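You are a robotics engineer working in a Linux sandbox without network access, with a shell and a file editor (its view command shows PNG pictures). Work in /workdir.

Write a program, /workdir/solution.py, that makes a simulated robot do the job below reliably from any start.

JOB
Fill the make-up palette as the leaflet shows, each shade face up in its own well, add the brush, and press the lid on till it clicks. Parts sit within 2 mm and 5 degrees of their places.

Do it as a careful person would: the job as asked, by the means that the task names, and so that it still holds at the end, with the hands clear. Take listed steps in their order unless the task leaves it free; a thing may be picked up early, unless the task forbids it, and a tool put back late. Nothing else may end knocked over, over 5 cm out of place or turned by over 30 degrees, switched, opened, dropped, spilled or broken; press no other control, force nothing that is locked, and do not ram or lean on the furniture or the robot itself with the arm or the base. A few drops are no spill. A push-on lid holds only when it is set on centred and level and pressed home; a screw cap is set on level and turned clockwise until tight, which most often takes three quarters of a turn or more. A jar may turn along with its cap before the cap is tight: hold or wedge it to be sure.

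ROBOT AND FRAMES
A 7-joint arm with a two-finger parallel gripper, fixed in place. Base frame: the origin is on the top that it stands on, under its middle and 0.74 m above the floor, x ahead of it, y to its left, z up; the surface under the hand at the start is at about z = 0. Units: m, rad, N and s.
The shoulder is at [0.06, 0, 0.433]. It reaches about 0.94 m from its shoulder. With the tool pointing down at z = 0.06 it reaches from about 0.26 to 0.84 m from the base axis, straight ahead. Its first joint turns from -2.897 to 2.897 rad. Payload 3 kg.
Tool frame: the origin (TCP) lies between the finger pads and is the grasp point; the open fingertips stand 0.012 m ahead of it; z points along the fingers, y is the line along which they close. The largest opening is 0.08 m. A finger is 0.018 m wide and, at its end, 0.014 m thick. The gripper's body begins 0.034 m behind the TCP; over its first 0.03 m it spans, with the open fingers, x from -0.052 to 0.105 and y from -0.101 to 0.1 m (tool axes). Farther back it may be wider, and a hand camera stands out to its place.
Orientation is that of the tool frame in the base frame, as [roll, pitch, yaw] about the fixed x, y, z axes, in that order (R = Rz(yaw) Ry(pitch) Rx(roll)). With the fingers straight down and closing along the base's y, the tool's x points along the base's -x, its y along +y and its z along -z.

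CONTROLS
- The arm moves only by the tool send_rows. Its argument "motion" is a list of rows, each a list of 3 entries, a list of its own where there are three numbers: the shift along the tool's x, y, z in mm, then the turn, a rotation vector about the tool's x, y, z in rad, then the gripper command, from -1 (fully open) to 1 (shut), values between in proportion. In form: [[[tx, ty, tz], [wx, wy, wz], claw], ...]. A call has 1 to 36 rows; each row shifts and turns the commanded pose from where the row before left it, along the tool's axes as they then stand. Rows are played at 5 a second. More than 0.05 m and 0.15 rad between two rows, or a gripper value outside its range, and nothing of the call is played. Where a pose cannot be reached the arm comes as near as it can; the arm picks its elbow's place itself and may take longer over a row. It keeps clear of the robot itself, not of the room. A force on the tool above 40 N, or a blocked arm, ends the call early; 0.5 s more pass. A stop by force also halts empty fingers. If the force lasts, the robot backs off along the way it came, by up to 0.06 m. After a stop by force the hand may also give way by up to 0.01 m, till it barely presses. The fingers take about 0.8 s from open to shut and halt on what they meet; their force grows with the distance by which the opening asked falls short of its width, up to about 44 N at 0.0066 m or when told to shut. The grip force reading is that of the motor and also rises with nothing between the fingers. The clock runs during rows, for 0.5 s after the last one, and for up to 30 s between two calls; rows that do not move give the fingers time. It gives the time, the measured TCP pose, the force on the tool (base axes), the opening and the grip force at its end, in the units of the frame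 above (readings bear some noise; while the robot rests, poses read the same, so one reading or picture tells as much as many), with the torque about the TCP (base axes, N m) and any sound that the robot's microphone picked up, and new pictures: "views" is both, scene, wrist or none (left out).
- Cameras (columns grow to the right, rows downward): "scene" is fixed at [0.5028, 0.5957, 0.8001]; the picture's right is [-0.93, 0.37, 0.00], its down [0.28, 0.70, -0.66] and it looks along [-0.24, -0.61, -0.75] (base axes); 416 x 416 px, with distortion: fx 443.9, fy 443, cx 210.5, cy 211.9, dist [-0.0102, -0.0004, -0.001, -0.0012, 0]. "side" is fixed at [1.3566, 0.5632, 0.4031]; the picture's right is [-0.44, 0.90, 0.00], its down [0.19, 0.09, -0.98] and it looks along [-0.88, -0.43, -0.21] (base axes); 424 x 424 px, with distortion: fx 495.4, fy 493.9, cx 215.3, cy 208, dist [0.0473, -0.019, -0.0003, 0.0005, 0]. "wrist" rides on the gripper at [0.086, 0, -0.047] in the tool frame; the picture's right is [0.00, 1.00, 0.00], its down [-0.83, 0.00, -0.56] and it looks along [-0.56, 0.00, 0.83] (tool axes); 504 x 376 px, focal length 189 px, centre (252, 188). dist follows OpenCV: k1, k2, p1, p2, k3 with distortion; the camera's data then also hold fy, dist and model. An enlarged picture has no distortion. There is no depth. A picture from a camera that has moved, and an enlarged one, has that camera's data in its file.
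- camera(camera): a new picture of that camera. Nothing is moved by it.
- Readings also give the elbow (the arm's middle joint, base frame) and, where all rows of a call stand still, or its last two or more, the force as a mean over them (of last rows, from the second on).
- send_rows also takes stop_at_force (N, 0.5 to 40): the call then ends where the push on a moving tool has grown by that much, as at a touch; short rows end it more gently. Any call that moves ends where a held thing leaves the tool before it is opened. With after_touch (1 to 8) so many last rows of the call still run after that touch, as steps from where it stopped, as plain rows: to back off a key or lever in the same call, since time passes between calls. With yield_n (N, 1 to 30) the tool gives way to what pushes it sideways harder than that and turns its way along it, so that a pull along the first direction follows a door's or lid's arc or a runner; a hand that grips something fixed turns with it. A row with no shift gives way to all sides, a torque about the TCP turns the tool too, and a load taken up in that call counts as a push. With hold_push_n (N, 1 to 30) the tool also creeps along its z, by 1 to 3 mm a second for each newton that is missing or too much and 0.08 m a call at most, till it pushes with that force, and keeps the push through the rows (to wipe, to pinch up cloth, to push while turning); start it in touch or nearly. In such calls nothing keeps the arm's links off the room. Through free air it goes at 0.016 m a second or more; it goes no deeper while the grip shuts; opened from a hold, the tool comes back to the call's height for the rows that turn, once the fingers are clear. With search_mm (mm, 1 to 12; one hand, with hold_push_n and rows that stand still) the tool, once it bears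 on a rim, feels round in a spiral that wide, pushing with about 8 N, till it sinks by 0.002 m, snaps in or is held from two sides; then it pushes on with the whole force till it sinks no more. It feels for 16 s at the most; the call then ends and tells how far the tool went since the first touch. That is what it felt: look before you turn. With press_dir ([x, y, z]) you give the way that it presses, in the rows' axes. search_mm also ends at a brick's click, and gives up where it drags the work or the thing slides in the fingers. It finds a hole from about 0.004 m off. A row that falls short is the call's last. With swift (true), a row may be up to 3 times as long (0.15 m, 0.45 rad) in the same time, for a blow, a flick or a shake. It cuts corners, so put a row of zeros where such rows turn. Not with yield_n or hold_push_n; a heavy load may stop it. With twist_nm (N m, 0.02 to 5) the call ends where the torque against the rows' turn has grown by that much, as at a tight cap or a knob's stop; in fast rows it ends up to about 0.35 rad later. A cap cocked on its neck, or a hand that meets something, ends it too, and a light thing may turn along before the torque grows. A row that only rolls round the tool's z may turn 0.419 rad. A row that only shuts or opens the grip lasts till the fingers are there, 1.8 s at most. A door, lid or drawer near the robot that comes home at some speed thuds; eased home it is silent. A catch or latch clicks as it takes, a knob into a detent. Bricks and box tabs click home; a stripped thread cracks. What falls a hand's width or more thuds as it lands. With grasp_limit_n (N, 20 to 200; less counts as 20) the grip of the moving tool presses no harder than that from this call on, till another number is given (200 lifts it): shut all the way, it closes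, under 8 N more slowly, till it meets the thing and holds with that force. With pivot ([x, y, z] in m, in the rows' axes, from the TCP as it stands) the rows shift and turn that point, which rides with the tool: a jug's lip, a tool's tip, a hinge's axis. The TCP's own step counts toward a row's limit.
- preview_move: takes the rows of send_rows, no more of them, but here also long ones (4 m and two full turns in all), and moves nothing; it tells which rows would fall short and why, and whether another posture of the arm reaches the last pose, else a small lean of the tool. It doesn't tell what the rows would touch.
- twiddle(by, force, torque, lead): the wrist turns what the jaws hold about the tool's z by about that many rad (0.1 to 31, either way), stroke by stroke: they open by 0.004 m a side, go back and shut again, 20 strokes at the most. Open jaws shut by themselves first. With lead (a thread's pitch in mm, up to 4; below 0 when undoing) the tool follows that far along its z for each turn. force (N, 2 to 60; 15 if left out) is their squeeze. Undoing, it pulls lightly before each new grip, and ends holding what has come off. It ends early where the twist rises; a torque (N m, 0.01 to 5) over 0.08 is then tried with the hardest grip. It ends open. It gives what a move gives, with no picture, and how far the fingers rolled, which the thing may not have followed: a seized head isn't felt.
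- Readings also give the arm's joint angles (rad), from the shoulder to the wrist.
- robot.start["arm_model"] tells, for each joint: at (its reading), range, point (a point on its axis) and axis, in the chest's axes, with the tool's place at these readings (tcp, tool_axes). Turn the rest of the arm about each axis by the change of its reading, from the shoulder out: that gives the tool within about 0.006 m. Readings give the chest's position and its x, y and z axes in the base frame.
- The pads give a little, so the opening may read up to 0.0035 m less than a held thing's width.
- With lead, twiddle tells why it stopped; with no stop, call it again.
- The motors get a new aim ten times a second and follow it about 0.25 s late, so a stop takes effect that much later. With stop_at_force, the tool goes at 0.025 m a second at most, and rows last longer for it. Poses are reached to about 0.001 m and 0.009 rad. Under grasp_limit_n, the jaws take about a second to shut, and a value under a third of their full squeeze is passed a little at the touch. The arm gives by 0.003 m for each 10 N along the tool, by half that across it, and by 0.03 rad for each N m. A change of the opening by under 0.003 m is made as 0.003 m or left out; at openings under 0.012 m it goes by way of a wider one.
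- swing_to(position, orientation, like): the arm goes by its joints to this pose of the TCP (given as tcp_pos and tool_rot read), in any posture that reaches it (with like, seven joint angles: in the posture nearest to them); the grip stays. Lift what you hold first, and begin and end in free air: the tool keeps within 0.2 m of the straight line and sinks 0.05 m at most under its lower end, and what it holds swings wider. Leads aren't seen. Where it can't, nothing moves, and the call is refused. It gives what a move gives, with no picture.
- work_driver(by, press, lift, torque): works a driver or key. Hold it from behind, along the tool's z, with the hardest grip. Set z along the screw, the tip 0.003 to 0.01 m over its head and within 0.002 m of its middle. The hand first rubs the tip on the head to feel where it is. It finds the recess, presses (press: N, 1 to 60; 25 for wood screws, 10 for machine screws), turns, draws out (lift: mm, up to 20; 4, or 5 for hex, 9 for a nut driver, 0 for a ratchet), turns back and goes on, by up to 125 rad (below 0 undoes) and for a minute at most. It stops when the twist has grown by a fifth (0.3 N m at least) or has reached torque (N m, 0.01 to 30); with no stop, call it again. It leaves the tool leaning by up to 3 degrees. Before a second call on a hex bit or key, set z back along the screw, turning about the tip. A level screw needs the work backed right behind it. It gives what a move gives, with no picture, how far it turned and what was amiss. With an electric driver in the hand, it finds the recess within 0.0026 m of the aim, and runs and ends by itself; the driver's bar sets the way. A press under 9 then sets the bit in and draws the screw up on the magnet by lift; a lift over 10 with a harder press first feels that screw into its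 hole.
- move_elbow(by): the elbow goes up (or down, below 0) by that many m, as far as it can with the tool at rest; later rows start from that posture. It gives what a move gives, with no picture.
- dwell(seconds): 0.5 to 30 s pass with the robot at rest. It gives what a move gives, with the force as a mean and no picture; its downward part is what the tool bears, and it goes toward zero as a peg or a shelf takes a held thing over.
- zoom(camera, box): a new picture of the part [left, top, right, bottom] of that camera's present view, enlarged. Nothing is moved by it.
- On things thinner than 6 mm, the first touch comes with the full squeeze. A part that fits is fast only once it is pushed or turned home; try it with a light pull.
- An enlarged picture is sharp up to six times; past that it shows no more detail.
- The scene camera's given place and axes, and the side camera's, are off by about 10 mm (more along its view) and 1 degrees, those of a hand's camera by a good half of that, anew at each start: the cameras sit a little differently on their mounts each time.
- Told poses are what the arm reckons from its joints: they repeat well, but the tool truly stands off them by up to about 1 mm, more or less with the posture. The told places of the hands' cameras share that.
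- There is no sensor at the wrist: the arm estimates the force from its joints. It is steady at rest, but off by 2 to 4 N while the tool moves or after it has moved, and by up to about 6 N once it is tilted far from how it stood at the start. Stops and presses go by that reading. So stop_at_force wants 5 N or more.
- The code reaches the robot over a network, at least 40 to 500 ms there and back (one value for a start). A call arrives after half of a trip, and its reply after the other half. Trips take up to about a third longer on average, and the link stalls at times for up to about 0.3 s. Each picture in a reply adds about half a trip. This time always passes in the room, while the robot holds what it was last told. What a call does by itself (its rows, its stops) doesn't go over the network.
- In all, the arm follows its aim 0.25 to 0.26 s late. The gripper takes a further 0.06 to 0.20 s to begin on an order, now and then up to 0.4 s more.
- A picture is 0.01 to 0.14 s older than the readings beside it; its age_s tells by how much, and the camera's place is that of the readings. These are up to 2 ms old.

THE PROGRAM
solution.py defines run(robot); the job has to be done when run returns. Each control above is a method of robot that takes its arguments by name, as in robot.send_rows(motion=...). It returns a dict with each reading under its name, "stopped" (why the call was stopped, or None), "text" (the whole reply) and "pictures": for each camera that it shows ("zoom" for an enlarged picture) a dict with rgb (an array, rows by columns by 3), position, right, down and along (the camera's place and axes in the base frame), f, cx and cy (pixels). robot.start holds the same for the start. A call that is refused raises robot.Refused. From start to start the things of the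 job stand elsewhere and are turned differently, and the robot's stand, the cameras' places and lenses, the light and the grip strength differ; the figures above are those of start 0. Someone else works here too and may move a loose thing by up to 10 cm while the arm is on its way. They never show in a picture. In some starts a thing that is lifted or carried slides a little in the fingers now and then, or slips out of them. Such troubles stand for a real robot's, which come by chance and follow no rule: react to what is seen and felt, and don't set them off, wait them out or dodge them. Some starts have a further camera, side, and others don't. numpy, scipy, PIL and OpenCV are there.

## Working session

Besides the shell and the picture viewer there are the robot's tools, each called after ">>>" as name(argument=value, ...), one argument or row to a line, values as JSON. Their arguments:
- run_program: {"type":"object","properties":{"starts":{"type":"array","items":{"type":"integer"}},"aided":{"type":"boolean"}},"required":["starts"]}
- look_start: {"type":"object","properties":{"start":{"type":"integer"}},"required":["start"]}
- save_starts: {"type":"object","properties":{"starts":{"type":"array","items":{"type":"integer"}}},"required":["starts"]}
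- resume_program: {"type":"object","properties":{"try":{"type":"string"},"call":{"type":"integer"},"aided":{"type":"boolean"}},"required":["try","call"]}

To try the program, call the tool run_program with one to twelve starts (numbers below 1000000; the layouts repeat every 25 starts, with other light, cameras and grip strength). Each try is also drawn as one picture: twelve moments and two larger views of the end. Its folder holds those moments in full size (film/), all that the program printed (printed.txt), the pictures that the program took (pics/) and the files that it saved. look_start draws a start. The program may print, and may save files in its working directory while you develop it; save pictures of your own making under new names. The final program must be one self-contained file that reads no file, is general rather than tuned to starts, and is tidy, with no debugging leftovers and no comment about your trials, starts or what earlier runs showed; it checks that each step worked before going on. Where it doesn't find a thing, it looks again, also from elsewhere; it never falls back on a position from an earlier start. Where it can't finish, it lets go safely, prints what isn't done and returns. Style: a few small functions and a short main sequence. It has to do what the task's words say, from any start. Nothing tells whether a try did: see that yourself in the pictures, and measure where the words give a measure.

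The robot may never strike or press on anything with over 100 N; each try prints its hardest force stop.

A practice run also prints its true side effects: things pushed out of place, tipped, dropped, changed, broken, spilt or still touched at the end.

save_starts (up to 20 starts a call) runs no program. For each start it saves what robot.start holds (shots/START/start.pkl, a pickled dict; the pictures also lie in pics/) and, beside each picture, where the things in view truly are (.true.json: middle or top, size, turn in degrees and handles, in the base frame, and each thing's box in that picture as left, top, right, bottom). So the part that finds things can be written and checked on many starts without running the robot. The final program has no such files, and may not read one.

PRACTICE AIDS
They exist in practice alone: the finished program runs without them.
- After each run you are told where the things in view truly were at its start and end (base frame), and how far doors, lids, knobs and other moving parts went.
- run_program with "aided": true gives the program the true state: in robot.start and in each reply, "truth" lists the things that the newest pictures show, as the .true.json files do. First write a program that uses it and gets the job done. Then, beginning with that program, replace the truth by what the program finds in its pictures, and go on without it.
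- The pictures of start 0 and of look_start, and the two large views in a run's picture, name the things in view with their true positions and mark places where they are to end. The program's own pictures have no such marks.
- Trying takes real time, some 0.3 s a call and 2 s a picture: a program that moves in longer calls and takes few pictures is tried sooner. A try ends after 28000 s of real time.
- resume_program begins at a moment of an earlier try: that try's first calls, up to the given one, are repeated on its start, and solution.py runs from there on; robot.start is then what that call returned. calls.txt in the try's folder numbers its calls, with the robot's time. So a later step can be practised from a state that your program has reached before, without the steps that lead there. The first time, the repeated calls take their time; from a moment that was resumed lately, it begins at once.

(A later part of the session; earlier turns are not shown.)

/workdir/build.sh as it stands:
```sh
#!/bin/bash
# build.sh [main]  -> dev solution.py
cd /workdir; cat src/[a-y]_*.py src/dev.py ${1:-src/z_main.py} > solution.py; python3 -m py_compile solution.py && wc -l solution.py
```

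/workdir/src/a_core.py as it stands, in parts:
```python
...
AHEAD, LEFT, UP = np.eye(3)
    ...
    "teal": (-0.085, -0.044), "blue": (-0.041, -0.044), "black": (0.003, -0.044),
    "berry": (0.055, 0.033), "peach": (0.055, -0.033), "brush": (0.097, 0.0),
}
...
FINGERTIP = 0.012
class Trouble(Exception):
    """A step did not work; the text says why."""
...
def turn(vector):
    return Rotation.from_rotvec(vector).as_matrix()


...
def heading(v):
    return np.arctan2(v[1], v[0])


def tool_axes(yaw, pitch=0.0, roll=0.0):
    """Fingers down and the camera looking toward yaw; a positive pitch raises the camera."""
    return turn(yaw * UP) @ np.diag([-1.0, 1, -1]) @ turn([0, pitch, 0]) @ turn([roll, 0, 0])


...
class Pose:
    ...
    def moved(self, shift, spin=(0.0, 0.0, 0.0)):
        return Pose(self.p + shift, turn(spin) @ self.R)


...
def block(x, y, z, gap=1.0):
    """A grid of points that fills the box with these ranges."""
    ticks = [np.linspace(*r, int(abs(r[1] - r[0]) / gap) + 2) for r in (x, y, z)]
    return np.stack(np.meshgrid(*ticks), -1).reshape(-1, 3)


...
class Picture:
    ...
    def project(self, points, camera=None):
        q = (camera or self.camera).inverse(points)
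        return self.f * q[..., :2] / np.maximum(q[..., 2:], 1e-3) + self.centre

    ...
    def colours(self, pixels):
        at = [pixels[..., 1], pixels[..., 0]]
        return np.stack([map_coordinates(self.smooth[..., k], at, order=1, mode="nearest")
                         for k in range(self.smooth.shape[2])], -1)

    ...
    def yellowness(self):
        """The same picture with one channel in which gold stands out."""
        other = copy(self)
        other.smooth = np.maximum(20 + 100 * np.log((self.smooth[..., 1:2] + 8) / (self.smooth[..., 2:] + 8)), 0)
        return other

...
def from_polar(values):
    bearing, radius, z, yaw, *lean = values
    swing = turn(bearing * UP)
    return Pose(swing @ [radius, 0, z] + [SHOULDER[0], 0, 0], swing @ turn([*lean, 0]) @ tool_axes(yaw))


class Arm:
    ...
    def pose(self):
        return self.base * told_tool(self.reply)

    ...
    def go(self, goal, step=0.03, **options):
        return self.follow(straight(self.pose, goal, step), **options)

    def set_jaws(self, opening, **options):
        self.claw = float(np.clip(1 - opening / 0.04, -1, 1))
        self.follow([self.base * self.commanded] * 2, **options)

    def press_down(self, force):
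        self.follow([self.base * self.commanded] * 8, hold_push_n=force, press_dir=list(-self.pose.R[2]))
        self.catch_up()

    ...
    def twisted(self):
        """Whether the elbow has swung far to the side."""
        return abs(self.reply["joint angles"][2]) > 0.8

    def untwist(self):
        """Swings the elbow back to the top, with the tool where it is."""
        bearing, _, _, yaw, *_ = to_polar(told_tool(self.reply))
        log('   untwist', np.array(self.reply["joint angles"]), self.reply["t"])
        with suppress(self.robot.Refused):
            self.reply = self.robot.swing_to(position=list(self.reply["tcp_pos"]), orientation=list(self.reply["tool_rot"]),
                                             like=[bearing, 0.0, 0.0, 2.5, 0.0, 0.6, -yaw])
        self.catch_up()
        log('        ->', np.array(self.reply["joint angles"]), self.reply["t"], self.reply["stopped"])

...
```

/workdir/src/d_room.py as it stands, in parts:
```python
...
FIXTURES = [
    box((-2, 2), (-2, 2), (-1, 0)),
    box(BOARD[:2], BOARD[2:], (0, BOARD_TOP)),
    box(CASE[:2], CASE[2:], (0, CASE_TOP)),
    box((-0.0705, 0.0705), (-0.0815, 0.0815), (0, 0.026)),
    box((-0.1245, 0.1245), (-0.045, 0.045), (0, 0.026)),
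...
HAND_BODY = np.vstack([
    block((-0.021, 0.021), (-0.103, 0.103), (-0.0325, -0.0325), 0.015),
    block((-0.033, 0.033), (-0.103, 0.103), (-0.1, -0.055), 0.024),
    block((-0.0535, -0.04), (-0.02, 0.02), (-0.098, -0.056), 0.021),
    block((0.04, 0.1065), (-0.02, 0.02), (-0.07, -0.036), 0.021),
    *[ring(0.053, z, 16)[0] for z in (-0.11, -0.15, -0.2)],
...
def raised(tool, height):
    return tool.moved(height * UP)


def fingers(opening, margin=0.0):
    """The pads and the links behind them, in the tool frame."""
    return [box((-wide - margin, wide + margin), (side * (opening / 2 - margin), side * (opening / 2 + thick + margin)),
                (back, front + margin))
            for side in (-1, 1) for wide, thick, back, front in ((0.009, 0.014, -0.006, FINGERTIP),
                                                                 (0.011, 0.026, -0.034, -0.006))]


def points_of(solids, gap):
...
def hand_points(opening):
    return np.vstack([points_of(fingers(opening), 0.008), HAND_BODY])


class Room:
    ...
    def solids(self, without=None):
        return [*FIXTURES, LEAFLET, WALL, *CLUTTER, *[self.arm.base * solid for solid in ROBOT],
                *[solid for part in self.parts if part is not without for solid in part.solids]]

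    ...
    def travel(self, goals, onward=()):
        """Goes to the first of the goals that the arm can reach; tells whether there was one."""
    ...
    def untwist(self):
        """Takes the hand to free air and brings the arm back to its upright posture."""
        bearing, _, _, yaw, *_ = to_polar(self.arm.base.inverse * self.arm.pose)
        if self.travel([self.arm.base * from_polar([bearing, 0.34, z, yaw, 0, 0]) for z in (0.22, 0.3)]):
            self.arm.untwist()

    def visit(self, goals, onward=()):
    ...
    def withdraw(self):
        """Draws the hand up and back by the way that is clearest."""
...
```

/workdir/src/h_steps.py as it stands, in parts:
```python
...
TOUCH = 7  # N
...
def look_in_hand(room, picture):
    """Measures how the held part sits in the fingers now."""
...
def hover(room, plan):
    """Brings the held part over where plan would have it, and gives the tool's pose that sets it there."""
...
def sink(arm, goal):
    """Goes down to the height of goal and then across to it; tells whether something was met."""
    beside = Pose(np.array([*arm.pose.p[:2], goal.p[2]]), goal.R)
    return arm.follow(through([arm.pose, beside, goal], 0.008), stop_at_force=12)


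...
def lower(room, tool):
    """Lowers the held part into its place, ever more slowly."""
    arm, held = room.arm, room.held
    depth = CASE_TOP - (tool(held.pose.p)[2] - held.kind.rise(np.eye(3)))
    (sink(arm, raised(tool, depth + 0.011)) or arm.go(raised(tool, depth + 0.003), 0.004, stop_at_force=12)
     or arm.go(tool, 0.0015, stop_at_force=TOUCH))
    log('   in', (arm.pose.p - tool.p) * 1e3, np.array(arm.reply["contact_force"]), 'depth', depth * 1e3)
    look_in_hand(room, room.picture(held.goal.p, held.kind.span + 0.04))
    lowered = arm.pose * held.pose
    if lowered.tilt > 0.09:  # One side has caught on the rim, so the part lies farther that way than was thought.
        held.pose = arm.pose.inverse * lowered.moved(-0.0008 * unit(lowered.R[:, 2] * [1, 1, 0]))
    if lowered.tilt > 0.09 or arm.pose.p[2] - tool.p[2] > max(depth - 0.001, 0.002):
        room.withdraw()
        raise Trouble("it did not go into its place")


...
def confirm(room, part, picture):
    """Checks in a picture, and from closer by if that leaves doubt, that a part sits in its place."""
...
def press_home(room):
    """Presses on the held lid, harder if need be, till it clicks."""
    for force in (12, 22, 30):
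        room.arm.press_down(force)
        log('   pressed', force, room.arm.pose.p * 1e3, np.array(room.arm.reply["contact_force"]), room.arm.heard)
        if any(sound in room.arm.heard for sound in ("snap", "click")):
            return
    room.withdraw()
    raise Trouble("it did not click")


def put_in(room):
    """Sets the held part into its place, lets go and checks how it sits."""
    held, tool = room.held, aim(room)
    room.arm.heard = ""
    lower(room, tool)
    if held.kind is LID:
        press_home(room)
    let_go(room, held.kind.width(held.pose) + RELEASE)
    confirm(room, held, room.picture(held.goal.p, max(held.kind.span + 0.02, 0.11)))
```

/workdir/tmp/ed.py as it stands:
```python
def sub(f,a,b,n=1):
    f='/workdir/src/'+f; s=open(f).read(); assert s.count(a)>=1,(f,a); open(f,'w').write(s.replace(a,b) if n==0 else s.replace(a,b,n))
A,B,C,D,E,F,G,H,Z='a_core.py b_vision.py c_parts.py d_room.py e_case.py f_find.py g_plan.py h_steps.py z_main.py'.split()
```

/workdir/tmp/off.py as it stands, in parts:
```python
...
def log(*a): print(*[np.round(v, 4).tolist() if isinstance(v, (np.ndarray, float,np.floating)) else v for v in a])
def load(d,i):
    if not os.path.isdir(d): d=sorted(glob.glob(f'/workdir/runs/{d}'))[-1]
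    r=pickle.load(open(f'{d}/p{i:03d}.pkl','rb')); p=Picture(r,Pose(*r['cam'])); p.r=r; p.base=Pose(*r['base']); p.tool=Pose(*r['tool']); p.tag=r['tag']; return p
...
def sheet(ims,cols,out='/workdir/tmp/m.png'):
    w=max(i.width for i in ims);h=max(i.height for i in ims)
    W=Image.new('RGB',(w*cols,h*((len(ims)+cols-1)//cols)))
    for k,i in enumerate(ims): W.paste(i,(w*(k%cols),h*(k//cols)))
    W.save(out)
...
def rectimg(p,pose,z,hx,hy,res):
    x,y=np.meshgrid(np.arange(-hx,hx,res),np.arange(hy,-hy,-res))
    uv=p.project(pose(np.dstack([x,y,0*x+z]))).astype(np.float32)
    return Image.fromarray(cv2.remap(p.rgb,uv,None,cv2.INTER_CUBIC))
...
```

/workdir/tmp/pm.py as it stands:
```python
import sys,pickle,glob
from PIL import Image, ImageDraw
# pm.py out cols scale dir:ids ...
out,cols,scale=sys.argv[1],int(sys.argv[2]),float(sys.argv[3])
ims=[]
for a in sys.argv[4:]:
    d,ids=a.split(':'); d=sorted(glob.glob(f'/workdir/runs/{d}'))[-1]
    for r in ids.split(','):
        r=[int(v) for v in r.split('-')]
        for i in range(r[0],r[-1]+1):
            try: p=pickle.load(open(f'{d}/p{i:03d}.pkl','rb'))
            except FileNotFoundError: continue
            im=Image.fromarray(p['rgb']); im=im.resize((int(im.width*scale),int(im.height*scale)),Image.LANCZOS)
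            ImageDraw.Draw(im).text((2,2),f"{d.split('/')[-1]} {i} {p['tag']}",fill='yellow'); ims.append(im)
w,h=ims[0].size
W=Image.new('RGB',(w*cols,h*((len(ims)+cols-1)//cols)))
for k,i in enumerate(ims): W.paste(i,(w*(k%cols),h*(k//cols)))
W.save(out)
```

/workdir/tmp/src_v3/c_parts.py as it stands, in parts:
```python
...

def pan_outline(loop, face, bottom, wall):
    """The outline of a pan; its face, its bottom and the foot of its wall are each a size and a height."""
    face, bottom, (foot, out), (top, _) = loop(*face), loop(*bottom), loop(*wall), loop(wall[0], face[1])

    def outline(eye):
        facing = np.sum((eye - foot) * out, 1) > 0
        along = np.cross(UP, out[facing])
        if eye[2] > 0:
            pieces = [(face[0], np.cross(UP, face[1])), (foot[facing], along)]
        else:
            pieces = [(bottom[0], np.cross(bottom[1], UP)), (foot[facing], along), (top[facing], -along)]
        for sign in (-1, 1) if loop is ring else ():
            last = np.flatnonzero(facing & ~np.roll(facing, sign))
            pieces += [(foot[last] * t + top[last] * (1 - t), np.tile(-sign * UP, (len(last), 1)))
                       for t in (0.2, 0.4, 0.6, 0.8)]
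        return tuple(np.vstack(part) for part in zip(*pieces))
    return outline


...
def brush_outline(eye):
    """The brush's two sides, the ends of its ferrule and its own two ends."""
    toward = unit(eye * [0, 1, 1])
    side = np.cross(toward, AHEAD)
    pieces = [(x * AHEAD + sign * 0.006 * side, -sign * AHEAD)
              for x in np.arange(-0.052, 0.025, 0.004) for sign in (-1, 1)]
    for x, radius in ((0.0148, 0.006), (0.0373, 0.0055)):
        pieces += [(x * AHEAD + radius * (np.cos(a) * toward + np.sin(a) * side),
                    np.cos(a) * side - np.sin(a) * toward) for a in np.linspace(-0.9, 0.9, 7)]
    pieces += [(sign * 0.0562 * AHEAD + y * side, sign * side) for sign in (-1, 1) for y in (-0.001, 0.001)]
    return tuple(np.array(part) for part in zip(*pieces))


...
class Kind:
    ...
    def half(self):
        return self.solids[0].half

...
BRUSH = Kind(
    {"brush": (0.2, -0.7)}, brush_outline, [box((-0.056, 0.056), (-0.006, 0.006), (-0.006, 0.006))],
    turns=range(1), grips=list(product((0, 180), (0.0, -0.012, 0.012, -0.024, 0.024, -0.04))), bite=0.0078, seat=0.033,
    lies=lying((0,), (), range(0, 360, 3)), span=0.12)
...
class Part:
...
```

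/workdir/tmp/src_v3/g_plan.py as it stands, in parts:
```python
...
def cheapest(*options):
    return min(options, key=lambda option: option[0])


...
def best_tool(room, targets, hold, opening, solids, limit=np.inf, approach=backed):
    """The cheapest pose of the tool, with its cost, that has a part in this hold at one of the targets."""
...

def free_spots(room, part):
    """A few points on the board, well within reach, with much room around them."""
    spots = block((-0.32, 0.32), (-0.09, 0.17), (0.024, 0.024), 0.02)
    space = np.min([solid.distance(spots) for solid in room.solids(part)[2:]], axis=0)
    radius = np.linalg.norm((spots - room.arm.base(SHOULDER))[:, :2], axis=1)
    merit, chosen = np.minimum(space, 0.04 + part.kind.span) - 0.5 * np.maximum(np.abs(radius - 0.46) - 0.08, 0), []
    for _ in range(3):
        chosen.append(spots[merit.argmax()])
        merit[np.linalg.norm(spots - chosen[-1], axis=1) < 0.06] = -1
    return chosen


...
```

```bash
cd /workdir; awk '/== brush/{f=1} /check/{f=0} f' runs/022_start3/log.txt | tail -22 | cut -c1-220; grep -n " ! " runs/022_start3/log.txt | cut -c1-250;  awk '/== brush/{f=1} /check/{f=0} f' runs/022_start14/log.txt | grep -v "visit\| q \[\|shade\|wells" | tail -n +25 | head -8| cut -c1-200; python3 tmp/pm.py tmp/m.png 4 1 022_start3:87,88 022_start6:89,90 022_start14:96,98,99,102
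```

```text
  [pic 93] brush t 566.4 cpu 80.1
   pregrasp [-0.2075, -0.1617, -0.0] [0.0, -0.0, -0.0053] 0.7519
   at grip [-0.4501, -0.1508, -0.0476] [0.0011, 0.0011, 0.0014] [0.9, 1.0, 2.0]
   shut 0.0108 26.5 0.012 [1.1, 0.8, 2.0] [-0.3622, 0.1974, -0.0152]
   visit [0.097, -0.0035, 0.084] ok
      q [-0.093, 0.414, -0.374, 2.883, 0.89, 0.328, -0.588]
  [pic 94] brush t 578.5 cpu 80.3
   wells [-0.5503, 0.2616, -0.1764] [-0.0, -0.0, 0.0024] 0.7595
   in hand [-2.1542, 0.5488, 1.3348] [-0.0333, -0.4488, -0.0121] 0.9996 [np.float64(0.92), np.float64(0.8), np.float64(0.54), np.float64(0.67)]
      hold [-7.4759, 0.4456, 10.1982] slide 0.4709
   in [-0.129, -0.1292, 0.4818] [0.4, -0.4, -1.3] depth -4.0505
  [pic 95] brush t 583.5 cpu 81.5
   in hand [-2.5197, 0.3518, 1.5764] [-0.0523, -0.6237, -0.0191] 0.884 [np.float64(0.8), np.float64(0.48), np.float64(0.63), np.float64(0.67)]
      hold [-7.5748, 0.696, 10.4203] slide 0.3341
   opened 0.0178 [0.4, -0.4, -1.3]
  [pic 96] brush t 588.2 cpu 82.7
   confirm 0.6249
   shade brush [0.1713, -0.641, -0.2975] 0.3664
   seated brush [0.0848, -0.8307, -0.2968] 0.8057
   seated brush [0.0848, -0.8307, -0.2968] 0.8057
   visit [-0.008, 0.0397, 0.1746] ok
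      q [0.248, 0.157, -0.634, 2.698, 0.264, 0.883, -0.024]
613:      ! stopped in row 6: the force on the tool changed by as much as was asked; the commanded pose now lies on the row's line, as far along as the tool got None []
618:      ! stopped in row 3: the force on the tool passed its limit at 40 N (the readings are from after the stop); the commanded pose is now the measured one snap []
== brush None
  plan brush cost 1.4384 slant 30.0 hold [3.3923, 0.0, 16.0] lean 30.0 open 0.026 free 3.2679
  [pic 102] brush t 612.5 cpu 84.6
   pregrasp [0.4987, -0.2687, -0.0] [0.0, 0.0, -0.0077] 0.8061
   at grip [0.1318, -0.459, 0.5839] [-0.0017, -0.0004, 0.0037] [-0.2, -3.7, 1.3]
   shut 0.0108 23.7 0.012 [-0.2, -3.7, 1.4] [0.206, -0.4107, 0.2803]
  [pic 103] brush t 622.7 cpu 84.7
   in hand [-0.5294, 0.5497, 0.4331] [0.0122, -1.11, 0.007] 0.9346 [np.float64(0.85), np.float64(0.56), np.float64(0.57), np.float64(0.66)]
```

View /workdir/tmp/m.png

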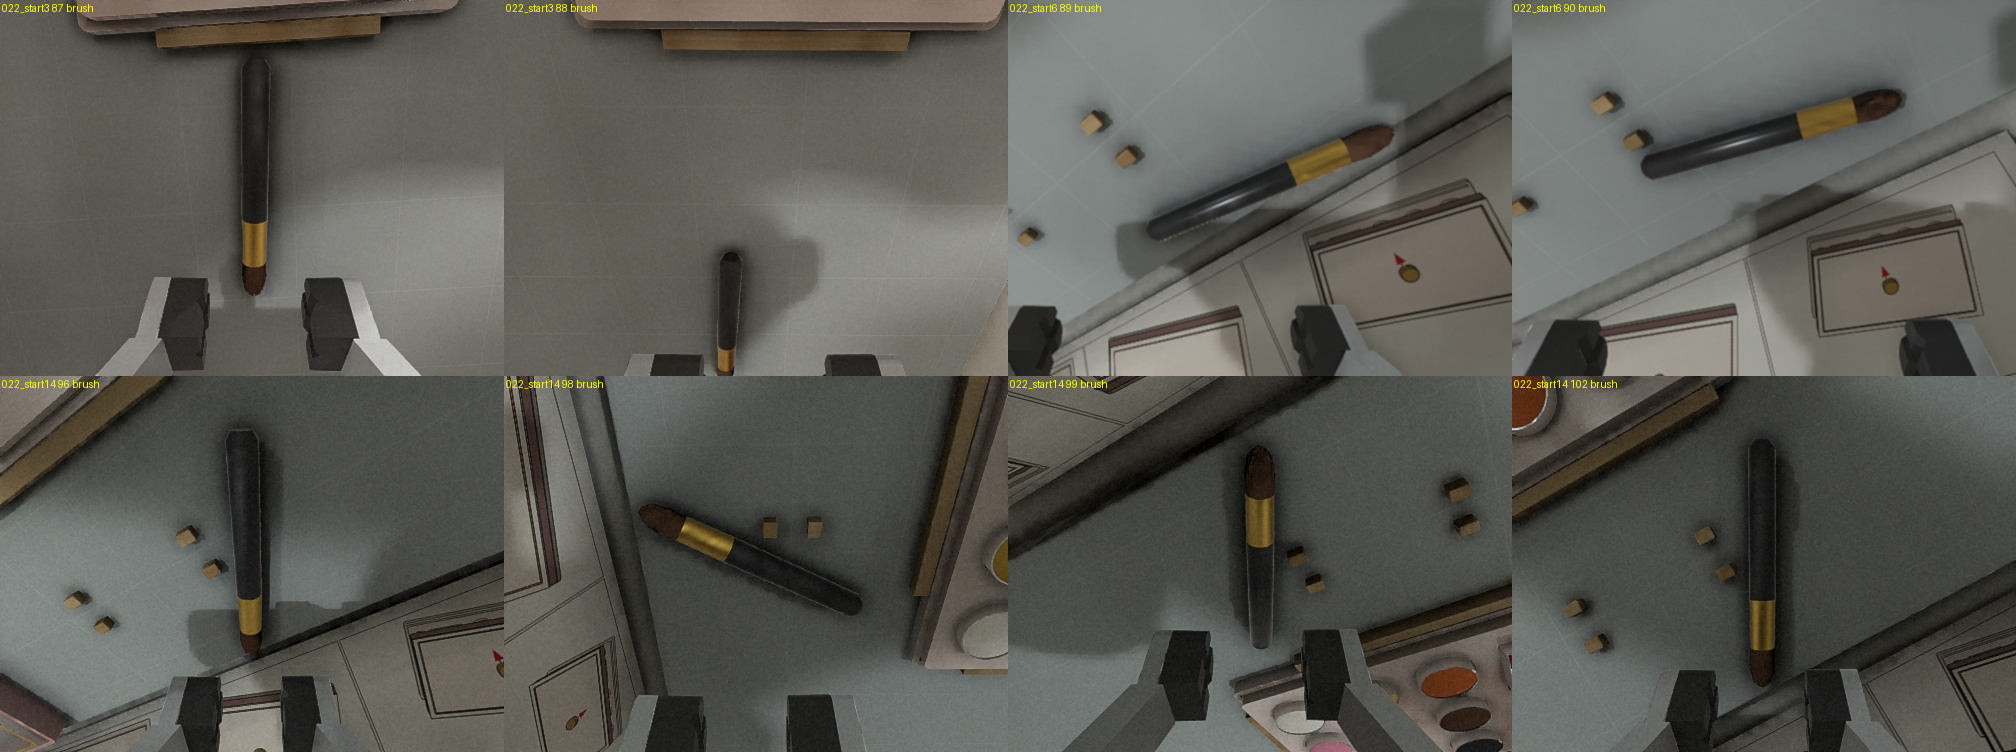

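```bash
cd /workdir; sed -n 606,626p runs/022_start3/log.txt | cut -c1-200; grep -h "pressed\|^   in \[.*depth [56]" runs/022*/log.txt | cut -c1-120; cat > tmp/t1.py <<'E'
exec(open('/workdir/tmp/off.py').read())
ims=[]
for run,i in (('022_start14',96),('022_start14',98),('022_start14',99),('022_start6',90)):
    p=load(run,i)
    top=0.026
    im=Image.fromarray(np.array(rectimg(p,Pose(np.array([0,0.14,0.])),top,0.06,0.03,0.00015)))
    D=ImageDraw.Draw(im)
    for s in FIXTURES[5:]:
        x0,x1=(s.pose.p[0]+np.array([-1,1])*s.half[0]+0.06)/0.00015; y1,y0=(0.17-(s.pose.p[1]+np.array([-1,1])*s.half[1]))/0.00015
        D.rectangle([x0,y0,x1,y1],outline='red')
    ims.append(im)
sheet(ims,2)
E
python3 tmp/t1.py
```

```text
   shut 0.0205 44.3 0.022 [-0.4, 0.7, 0.6] [0.4434, 0.6656, 0.2384]
   visit [0.0009, -0.0015, 0.0947] ok
      q [0.014, 0.349, -0.08, 2.92, 0.899, 0.073, -0.709]
  [pic 99] lid t 607.1 cpu 84.3
   wells [-0.804, 0.0452, -0.3832] [-0.0, 0.0, 0.0047] 0.7458
   in hand [-0.2615, 0.0, 1.356] [-0.0515, -0.2191, -0.0091] 0.8182 [np.float64(0.74), np.float64(0.74), np.float64(0.74), np.float64(0.74)]
      hold [-3.4095, -0.0093, 11.3061] slide 0.8992
      ! stopped in row 6: the force on the tool changed by as much as was asked; the commanded pose now lies on the row's line, as far along as the tool got None []
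   in [0.242, 0.2167, 0.8684] [-2.8, -0.2, -1.9] depth 6.0
  [pic 100] lid t 613.3 cpu 85.4
   in hand [-0.266, 0.0093, 0.1451] [0.2782, -0.2122, 0.0503] 0.8338 [np.float64(0.75), np.float64(0.75), np.float64(0.75), np.float64(0.76)]
      hold [-3.4199, -0.0066, 11.3021] slide 0.0208
      ! stopped in row 3: the force on the tool passed its limit at 40 N (the readings are from after the stop); the commanded pose is now the measured one snap []
   pressed 12 [0.5248, -1.0558, 65.3] [-0.7, -0.2, -6.0] snap
   opened 0.0275 [-1.0, -0.4, 0.1]
  [pic 101] lid t 618.9 cpu 86.4
   confirm 0.7825
   shade lid [0.1723, -0.7115, -0.5822] -0.364
   seated lid [-0.0636, 0.0532, -0.0823] 0.246
   seated lid [-0.0636, 0.0532, -0.0823] 0.246
   in [0.0514, 0.5705, 3.6608] [-1.2, -1.2, -2.3] depth 6.0
   pressed 12 [0.3393, 0.9924, 63.8] [-3.1, 0.6, 14.7] snap
   in [-0.1691, 0.6941, 5.8001] [-1.2, 0.3, 0.7] depth 5.5261
   in [-0.1027, 0.3421, 3.5761] [-1.8, -0.6, -2.8] depth 5.8111
   pressed 12 [-1.3278, -0.4271, 62.9] [-1.9, 1.8, 11.9] snap
   in [-0.3095, -0.0806, 1.5006] [-0.5, 1.4, -1.4] depth 5.9954
   pressed 12 [0.745, -0.0443, 63.3] [-1.4, 4.3, 8.0] snap
   in [-0.1532, -0.2367, 0.4656] [1.4, 0.1, -0.1] depth 6.0
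   pressed 12 [-0.9262, 1.5099, 63.3] [0.1, 2.0, 10.2] snap
   in [0.242, 0.2167, 0.8684] [-2.8, -0.2, -1.9] depth 6.0
   pressed 12 [0.5248, -1.0558, 65.3] [-0.7, -0.2, -6.0] snap
   in [0.3689, -0.0973, 1.1907] [-0.9, 0.1, -0.6] depth 6.0
   pressed 12 [-1.2013, 2.1311, 64.5] [-5.8, -2.7, 12.7] snap
   in [0.2456, 0.631, 3.3572] [0.3, -0.9, -2.1] depth 6.0
   pressed 12 [-0.39, 2.5908, 64.6] [-2.6, 2.6, 7.8] snap
```

View /workdir/tmp/m.png

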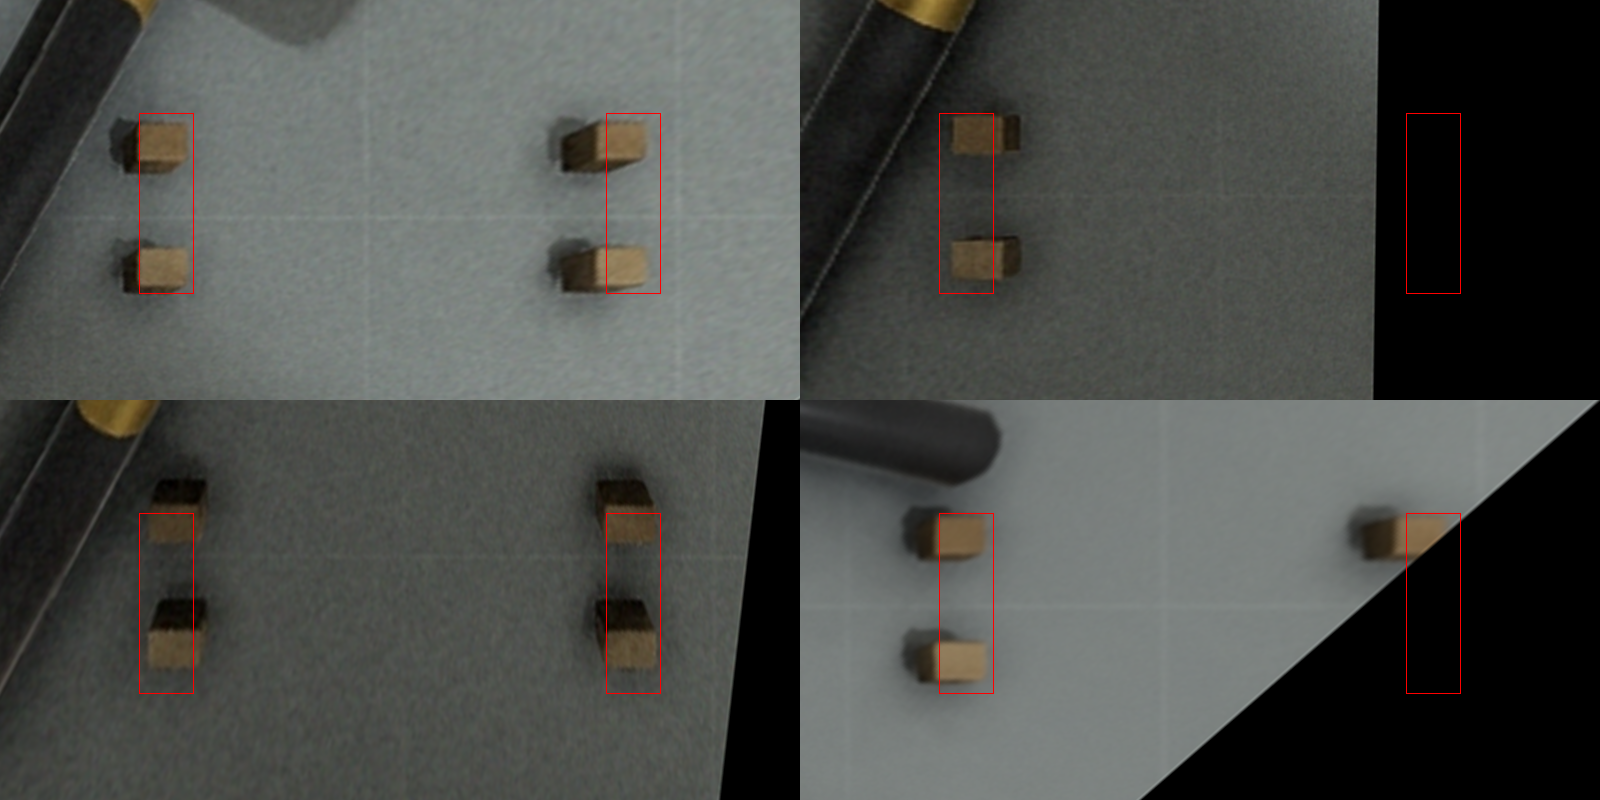

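```bash
cd /workdir; for s in 7 3 6 10 11 13 14; do echo "### $s"; grep -n -B14 "seated brush" runs/022_start$s/log.txt | grep "pic\|in hand\|hold\|  in \[\|seated brush\|confirm" | grep -B7 -m1 "seated brush" | cut -c1-100; grep "seated brush" runs/022_start$s/log.txt | tail -1; done; python3 - <<'E'
import json,glob
for t in json.load(open('/workdir/shots/7/pics/000_scene.true.json'))['things']:
    if 'brush' in t['name'] or 'case' in t['name']: print(t)
E
```

```text
### 7
516-      hold [6.9971, -0.0234, 10.0706] slide 0.5239
517-   in [-0.2719, 0.0412, 0.1515] [1.5, 0.0, -0.1] depth -4.6641
518-  [pic 91] brush t 603.6 cpu 79.3
519-   in hand [-0.2124, -0.654, -0.3132] [0.1099, 0.753, -0.0471] 0.5871 [np.float64(0.51), np.floa
520-      hold [6.8915, -0.616, 9.7129] slide 0.6512
522-  [pic 92] brush t 608.6 cpu 80.6
523-   confirm 0.7341
525:   seated brush [-0.2482, 0.1645, -0.3863] 0.315
   seated brush [-0.1759, 0.3163, -0.0816] 0.6201
### 3
536-      hold [-7.4759, 0.4456, 10.1982] slide 0.4709
537-   in [-0.129, -0.1292, 0.4818] [0.4, -0.4, -1.3] depth -4.0505
538-  [pic 95] brush t 583.5 cpu 81.5
539-   in hand [-2.5197, 0.3518, 1.5764] [-0.0523, -0.6237, -0.0191] 0.884 [np.float64(0.8), np.floa
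540-      hold [-7.5748, 0.696, 10.4203] slide 0.3341
542-  [pic 96] brush t 588.2 cpu 82.7
543-   confirm 0.6249
545:   seated brush [0.0848, -0.8307, -0.2968] 0.8057
   seated brush [-0.2071, -0.5543, -0.139] 0.3289
### 6
549-      hold [-7.6344, -0.1587, 9.3645] slide 0.714
550-   in [-0.3911, -0.1103, -0.2545] [-0.3, -0.5, 0.6] depth -4.4774
551-  [pic 98] brush t 661.7 cpu 94.2
552-   in hand [0.423, 0.1427, 1.0288] [0.0594, -0.3794, 0.0232] 0.7602 [np.float64(0.68), np.float6
553-      hold [-7.3406, -0.0287, 10.4387] slide 0.9493
555-  [pic 99] brush t 666.7 cpu 95.4
556-   confirm 0.7774
558:   seated brush [-0.5178, -0.7061, -0.2436] 0.5088
   seated brush [-0.1955, -0.4608, -0.084] 0.4765
### 10
753-      hold [-4.0191, 0.1743, 18.1994] slide 0.7996
754-   in [0.1445, -0.0724, -0.2891] [-1.0, -2.3, 2.1] depth 4.0642
755-  [pic 130] brush t 1089.9 cpu 107.1
756-   in hand [-1.7771, -0.2536, 0.6516] [-0.0665, 0.8265, -0.0012] 0.8062 [np.float64(0.73), np.fl
757-      hold [-4.3802, -0.0221, 17.7478] slide 0.5785
759-  [pic 131] brush t 1095.4 cpu 107.8
760-   confirm 0.5119
762:   seated brush [0.1255, -0.1036, -0.1444] 0.5003
   seated brush [0.1145, -0.7943, -0.1535] 0.2425
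### 11
693-      hold [-0.5629, -0.3539, 9.9483] slide 0.5654
694-   in [-0.6743, -0.5961, 0.1] [-0.8, -0.8, -1.3] depth -3.6415
695-  [pic 129] brush t 814.5 cpu 112.0
696-   in hand [-6.9917, -0.3761, 3.5258] [0.0346, 0.0119, 0.0008] 0.7722 [np.float64(0.68), np.floa
697-      hold [-1.7638, -0.507, 9.7315] slide 0.9007
699-  [pic 130] brush t 819.6 cpu 113.2
700-   confirm 0.6906
702:   seated brush [0.1461, 1.0203, 0.7113] 1.7503
   seated brush [0.0365, 0.7419, 0.3483] 1.2807
### 13
534-      hold [-10.199, -0.2423, 8.8632] slide 0.3885
535-   in [-0.3847, 0.2439, -0.4083] [-0.6, 0.0, 0.0] depth -4.6616
536-  [pic 95] brush t 587.9 cpu 77.7
537-   in hand [-0.8157, 0.883, 0.0086] [0.0046, 0.5, 0.0021] 0.9007 [np.float64(0.82), np.float64(0
538-      hold [-10.3514, 0.5532, 8.5237] slide 0.8135
540-  [pic 96] brush t 592.9 cpu 79.0
541-   confirm 0.7505
543:   seated brush [0.2284, -0.5988, 0.1587] 1.8481
   seated brush [-0.4664, -0.099, 0.0117] 0.6817
### 14
600-      hold [3.5267, 0.5071, 16.3334] slide 0.4994
601-   in [0.2024, 0.0354, -0.2923] [0.5, -3.3, -0.4] depth -4.3303
602-  [pic 104] brush t 627.9 cpu 85.9
603-   in hand [-0.1906, 0.3645, 0.2285] [0.0839, 0.2061, 0.0507] 0.9221 [np.float64(0.84), np.float
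604-      hold [3.5246, 0.822, 16.4] slide 0.3272
606-  [pic 105] brush t 632.5 cpu 87.1
607-   confirm 0.8114
609:   seated brush [0.0433, -0.0635, -0.199] 0.0952
   seated brush [-0.3712, -0.2722, -0.2121] 0.2162
{'name': 'small eyeshadow brush', 'centre': [0.39, -0.154, 0.024], 'size': [0.111, 0.012, 0.012], 'yaw': -142.0, 'tilt': 0, 'foot_top_z': [0.018, 0.03], 'box': [158, 209, 183, 243]}
{'name': 'empty palette case', 'centre': [0.259, -0.117, 0.025], 'size': [0.234, 0.148, 0.014], 'yaw': -135.0, 'tilt': 0, 'foot_top_z': [0.018, 0.032], 'box': [182, 176, 266, 265]}
```

```bash
cd /workdir; cat > tmp/t1.py <<'E'
exec(open('/workdir/tmp/off.py').read())
import re
ims=[]
for s in (7,3,6,10,11,13,14):
    run=f'022_start{s}'
    L=open(f'/workdir/runs/{run}/log.txt').read()
    ids=[int(m) for m in re.findall(r'\[pic (\d+)\] check',L)]
    p=load(run,ids[0])
    im=rectimg(p,Pose(np.array([0.097,0,0.]),turn(np.pi/2*UP)),0.033,0.07,0.013,0.0001)
    D=ImageDraw.Draw(im); D.text((2,2),run,fill='yellow')
    for x in (-0.0569,0.0569): D.line([(x+0.07)/0.0001,0,(x+0.07)/0.0001,40],fill='red')
    ims.append(im)
sheet(ims,1)
E
python3 tmp/t1.py
```

```text
(no output)
```

View /workdir/tmp/m.png

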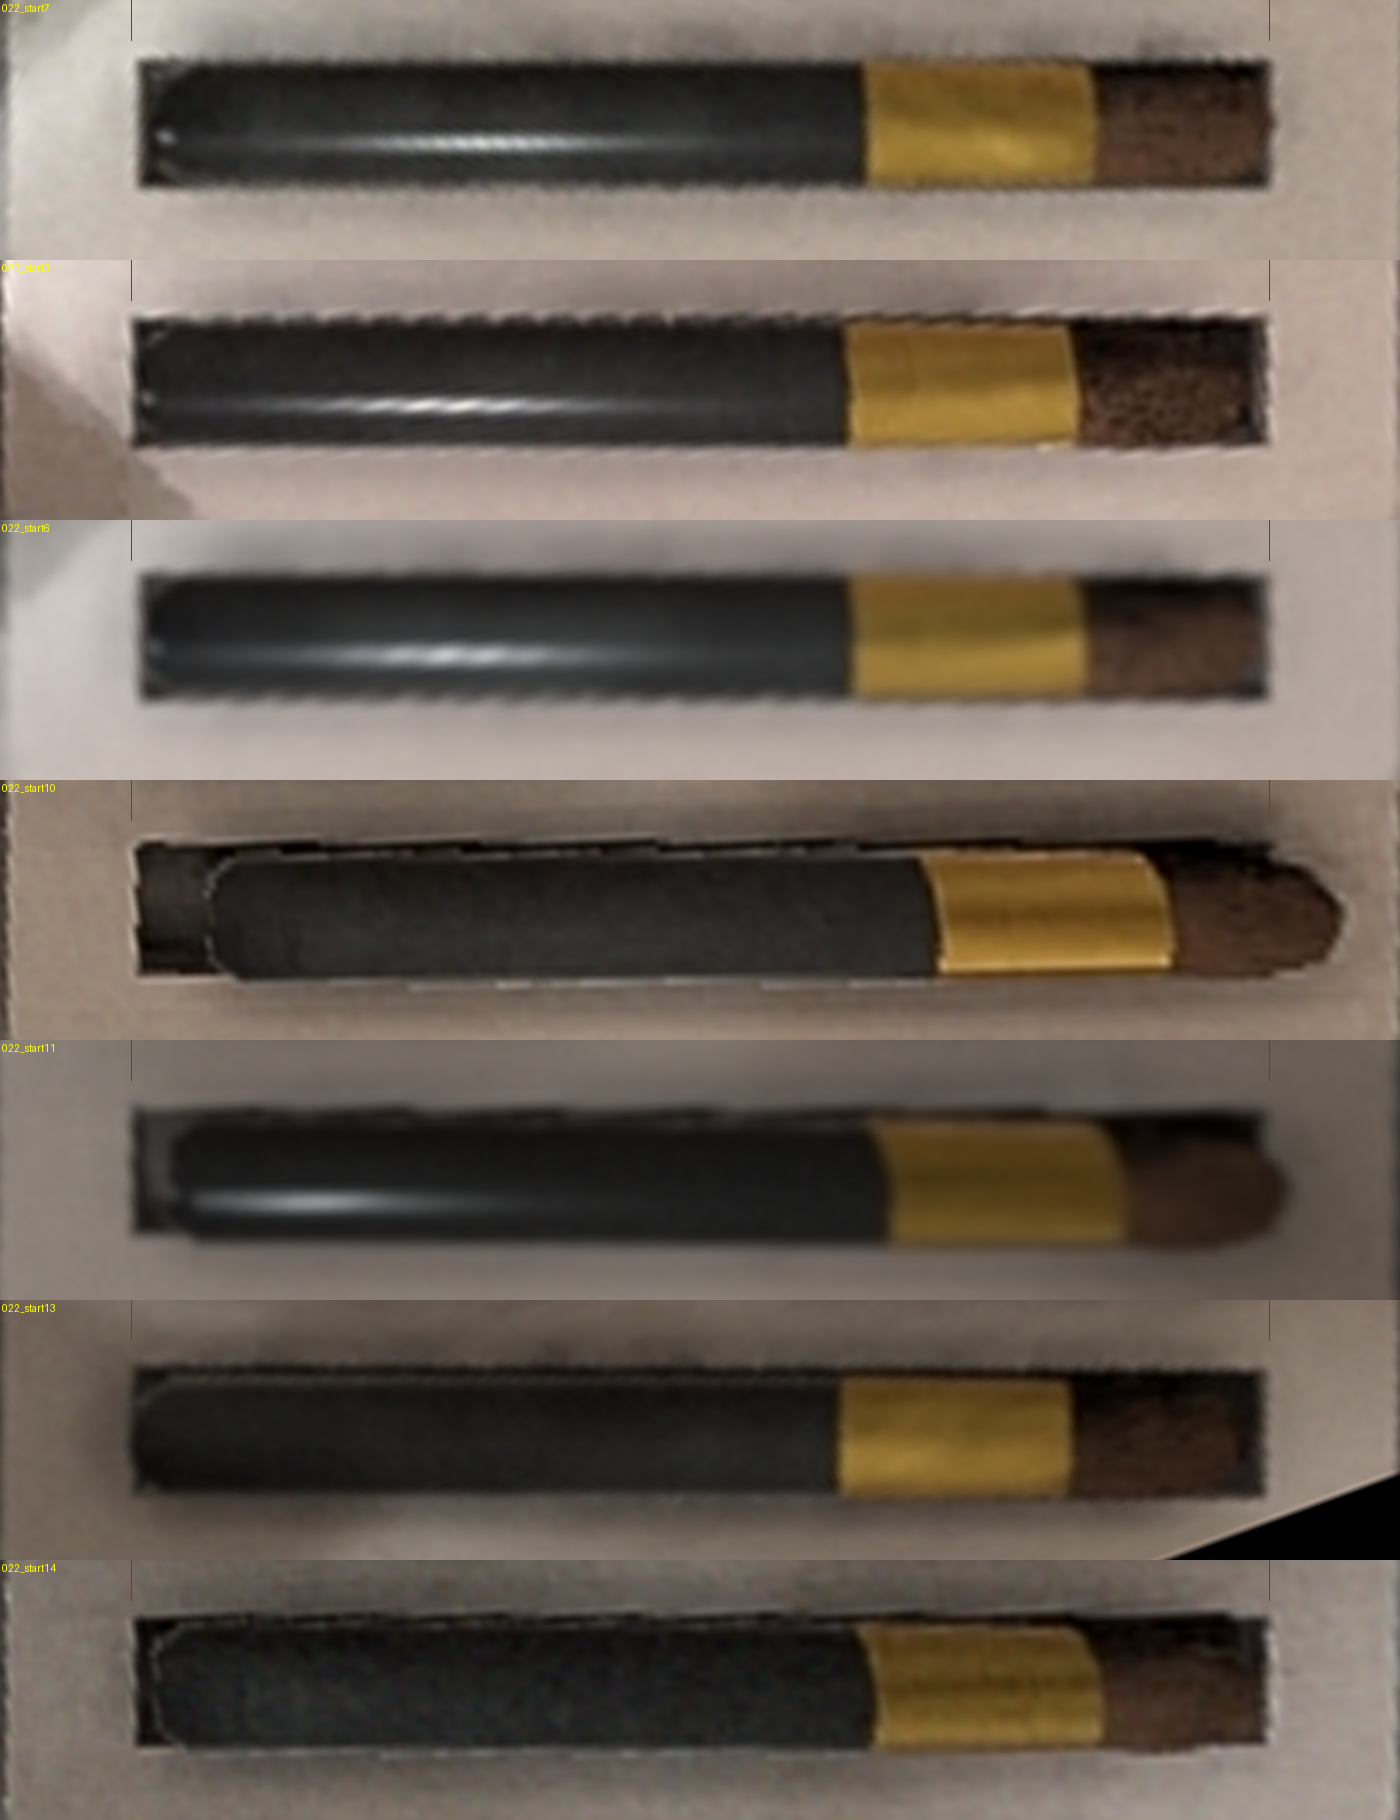

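```bash
cd /workdir; cat > tmp/e.py <<'E'
exec(open('/workdir/tmp/ed.py').read())
sub(A,'''        """Whether the elbow has swung far to the side."""
        return abs(self.reply["joint angles"][2]) > 0.8''','''        """Whether the elbow has swung far to the side or the wrist has flipped over."""
        return abs(self.reply["joint angles"][2]) > 0.8 or abs(self.reply["joint angles"][4]) > 1.5''')
sub(A,'Swings the elbow back to the top, with','Swings the arm back to its upright posture, with')
sub(D,'''        if self.travel([self.arm.base * from_polar([bearing, 0.34, z, yaw, 0, 0]) for z in (0.22, 0.3)]):
            self.arm.untwist()
''','''        if not self.travel([self.arm.base * from_polar([bearing, 0.36, z, yaw, 0, 0]) for z in (0.22, 0.3)]):
            self.arm.go(raised(self.arm.pose, max(0.2 - self.arm.pose.p[2], 0)))
        self.arm.untwist()
''')
sub(D,'''    return np.vstack([points_of(fingers(opening), 0.008), HAND_BODY])''','''    tips = [block((-0.009, 0.009), (side * opening / 2, side * (opening / 2 + 0.014)), (FINGERTIP, FINGERTIP), 0.003)
            for side in (-1, 1)]
    return np.unique(np.vstack([*tips, points_of(fingers(opening), 0.008), HAND_BODY]), axis=0)''')
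sub(H,"for force in (12, 22, 30):","room.arm.press_down(7)\n    for force in (14, 22, 30):")
sub(H,'''    look_in_hand(room, room.picture(held.goal.p, held.kind.span + 0.04))
''','''    if depth > 0:
        look_in_hand(room, room.picture(held.goal.p, held.kind.span + 0.04))
''')
sub(H,'''def put_in(room):''','''def brush_offset(room, goal):
    """How far along its slot the brush lies off its place, going by its ferrule; None if that is not there."""
    picture = room.look(goal(FERRULE.mean() * AHEAD), 0.13, 0.07, from_overhead).yellowness()
    offsets = np.arange(-0.025, 0.025, 0.0001)
    patch = block(FERRULE, (-0.002, 0.002), (0.005, 0.005), 0.0005)
    gold = np.array([picture.colours(picture.project(goal(patch + offset * AHEAD))).mean() for offset in offsets])
    log('   ferrule', offsets[gold.argmax()] * 1e3, gold.max(), gold.min())
    return offsets[gold.argmax()] if np.ptp(gold) > 35 else None


def tuck_in(room, brush):
    """Pushes the brush along its slot with the shut fingers while one of its ends lies on the rim."""
    arm, goal = room.arm, room.case_shift * brush.goal
    for _ in range(4):
        offset = brush_offset(room, goal)
        if offset is None or abs(offset) < 0.0014:
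            return
        inward = -np.sign(offset) * goal.R[:, 0]
        push = (abs(offset) + 0.005) * inward
        start = Pose(goal.p - BRUSH.half[0] * inward - push, turn(heading(inward) * UP))
        arm.set_jaws(0.0)
        tool = hover(room, lambda: way_to_push(room, start))
        sink(arm, raised(tool, 0.008)) or arm.go(tool, 0.002, stop_at_force=TOUCH)
        arm.go(tool.moved(push), 0.002, stop_at_force=TOUCH)
        log('   pushed', (arm.pose.p - tool.p) * 1e3)
        room.withdraw()
    raise Trouble("one of its ends stays on the rim")


def put_in(room):''')
sub(H,'''    confirm(room, held, room.picture(held.goal.p, max(held.kind.span + 0.02, 0.11)))''','''    if held.kind is BRUSH:
        tuck_in(room, held)
    confirm(room, held, room.picture(held.goal.p, max(held.kind.span + 0.02, 0.11)))''')
sub(G,'''def free_spots(room, part):''','''def way_to_push(room, start):
    """Cost and pose of the shut hand that has the front edge of its fingertips at start, to push along its x."""
    holds = [Pose(np.array([-0.009 * np.cos(yaw), 0, FINGERTIP]), tool_axes(yaw, lean * np.cos(yaw)).T)
             for yaw in (0, np.pi) for lean in (0, 0.25, 0.5)]
    return cheapest(*[best_tool(room, [(0.0, start)], hold, 0.0, room.solids(), approach=raised) for hold in holds])


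def free_spots(room, part):''')
sub(C,"for x, radius in ((0.0148, 0.006), (0.0373, 0.0055)):","for x, radius in zip(FERRULE, (0.006, 0.0055)):")
sub(C,'''def pan_outline(''','''FERRULE = np.array([0.0148, 0.0373])  # where it begins and ends along the brush


def pan_outline(''')
sub(A,'"brush": (0.097, 0.0),','"brush": (0.097, 0.0),')
E
python3 tmp/e.py && ./build.sh; cat > tmp/t1.py <<'E'
exec(open('/workdir/tmp/off.py').read())
import re
class R:
    def look(s,*a): return s.p
for s in (7,3,6,10,11,13,14):
    run=f'022_start{s}'
    L=open(f'/workdir/runs/{run}/log.txt').read()
    ids=[int(m) for m in re.findall(r'\[pic (\d+)\] check',L)]
    r=R(); r.p=load(run,ids[0])
    g=Part(BRUSH,None,'brush').goal
    brush_offset(r,g); brush_offset(r,g.moved([0.012,0,0])); brush_offset(r,g.moved([-0.012,0,0]))
E
python3 tmp/t1.py; grep -B16 -m1 "seated brush" runs/022_start11/log.txt | cut -c1-150
```

```text
1657 solution.py
   ferrule 1.5 91.28160095214844 22.582199096679688
   ferrule 4.0 28.83329963684082 27.591400146484375
   ferrule 1.1 27.793699264526367 26.868799209594727
   ferrule -0.2 89.66020202636719 21.78890037536621
   ferrule -0.5 29.14940071105957 25.927000045776367
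   ferrule -6.4 27.53059959411621 26.187299728393555
   ferrule 0.3 80.71990203857422 20.43440055847168
   ferrule -3.3 28.744800567626953 23.83609962463379
   ferrule -0.4 26.51420021057129 23.748600006103516
   ferrule 7.4 100.78959655761719 25.31049919128418
   ferrule -6.2 34.48040008544922 31.260799407958984
   ferrule 0.2 33.71630096435547 30.867399215698242
   ferrule 2.4 98.25669860839844 22.41029930114746
   ferrule 24.9 29.605199813842773 27.1968994140625
   ferrule 24.9 28.009899139404297 26.599599838256836
   ferrule -0.0 96.16010284423828 25.547800064086914
   ferrule 4.5 31.266300201416016 29.963199615478516
   ferrule 20.7 31.500600814819336 30.73259925842285
   ferrule 0.8 92.82620239257812 23.872499465942383
   ferrule -21.6 32.1859016418457 24.66629981994629
   ferrule -7.0 29.683700561523438 27.234100341796875
   at grip [-0.3638, 0.1819, 0.2999] [-0.0006, 0.0, 0.0031] [0.3, -0.9, 0.5]
   shut 0.0105 30.7 0.012 [0.3, -0.9, 0.6] [-0.3638, 0.1819, 0.3999]
   visit [0.097, -0.0004, 0.0816] ok
      q [1.346, 0.508, -0.14, 2.609, 1.133, 0.077, 0.091]
  [pic 128] brush t 808.9 cpu 110.9
   wells [1.0035, 1.6054, 0.5741] [-0.0, 0.0, -0.002] 0.7598
   in hand [-0.8481, -0.4207, -0.0584] [-0.0417, -1.3438, -0.0] 0.9264 [np.float64(0.85), np.float64(0.78), np.float64(0.63), np.float64(0.6)]
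      hold [-0.5629, -0.3539, 9.9483] slide 0.5654
   in [-0.6743, -0.5961, 0.1] [-0.8, -0.8, -1.3] depth -3.6415
  [pic 129] brush t 814.5 cpu 112.0
   in hand [-6.9917, -0.3761, 3.5258] [0.0346, 0.0119, 0.0008] 0.7722 [np.float64(0.68), np.float64(0.65), np.float64(0.77), np.float64(0.72)]
      hold [-1.7638, -0.507, 9.7315] slide 0.9007
   opened 0.0165 [-0.8, -0.4, -1.1]
  [pic 130] brush t 819.6 cpu 113.2
   confirm 0.6906
   shade brush [0.1783, -0.6797, -0.4735] 0.4992
   seated brush [0.1461, 1.0203, 0.7113] 1.7503
```

```bash
cd /workdir; head -12 runs/022_start7/calls.txt | cut -c1-150; cut -d' ' -f2-4 runs/022_start7/calls.txt | awk '{print $3}' | sort | uniq -c | sort -rn | head -5; tail -2 runs/022_start7/calls.txt | cut -c1-150; cat build.sh
```

```text
1 1.4 s send_rows
2 3.9 s send_rows
3 4.1 s camera
4 5.6 s preview_move
5 8.1 s send_rows
6 8.3 s zoom
7 8.6 s preview_move
8 12.7 s send_rows
9 12.8 s zoom
10 13.1 s preview_move
11 20.6 s send_rows
12 20.8 s zoom
    221 send_rows
     96 zoom
     72 preview_move
      3 swing_to
      1 camera
392 649.0 s zoom
393 650.2 s send_rows
#!/bin/bash
# build.sh [main]  -> dev solution.py
cd /workdir; cat src/[a-y]_*.py src/dev.py ${1:-src/z_main.py} > solution.py; python3 -m py_compile solution.py && wc -l solution.py
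```

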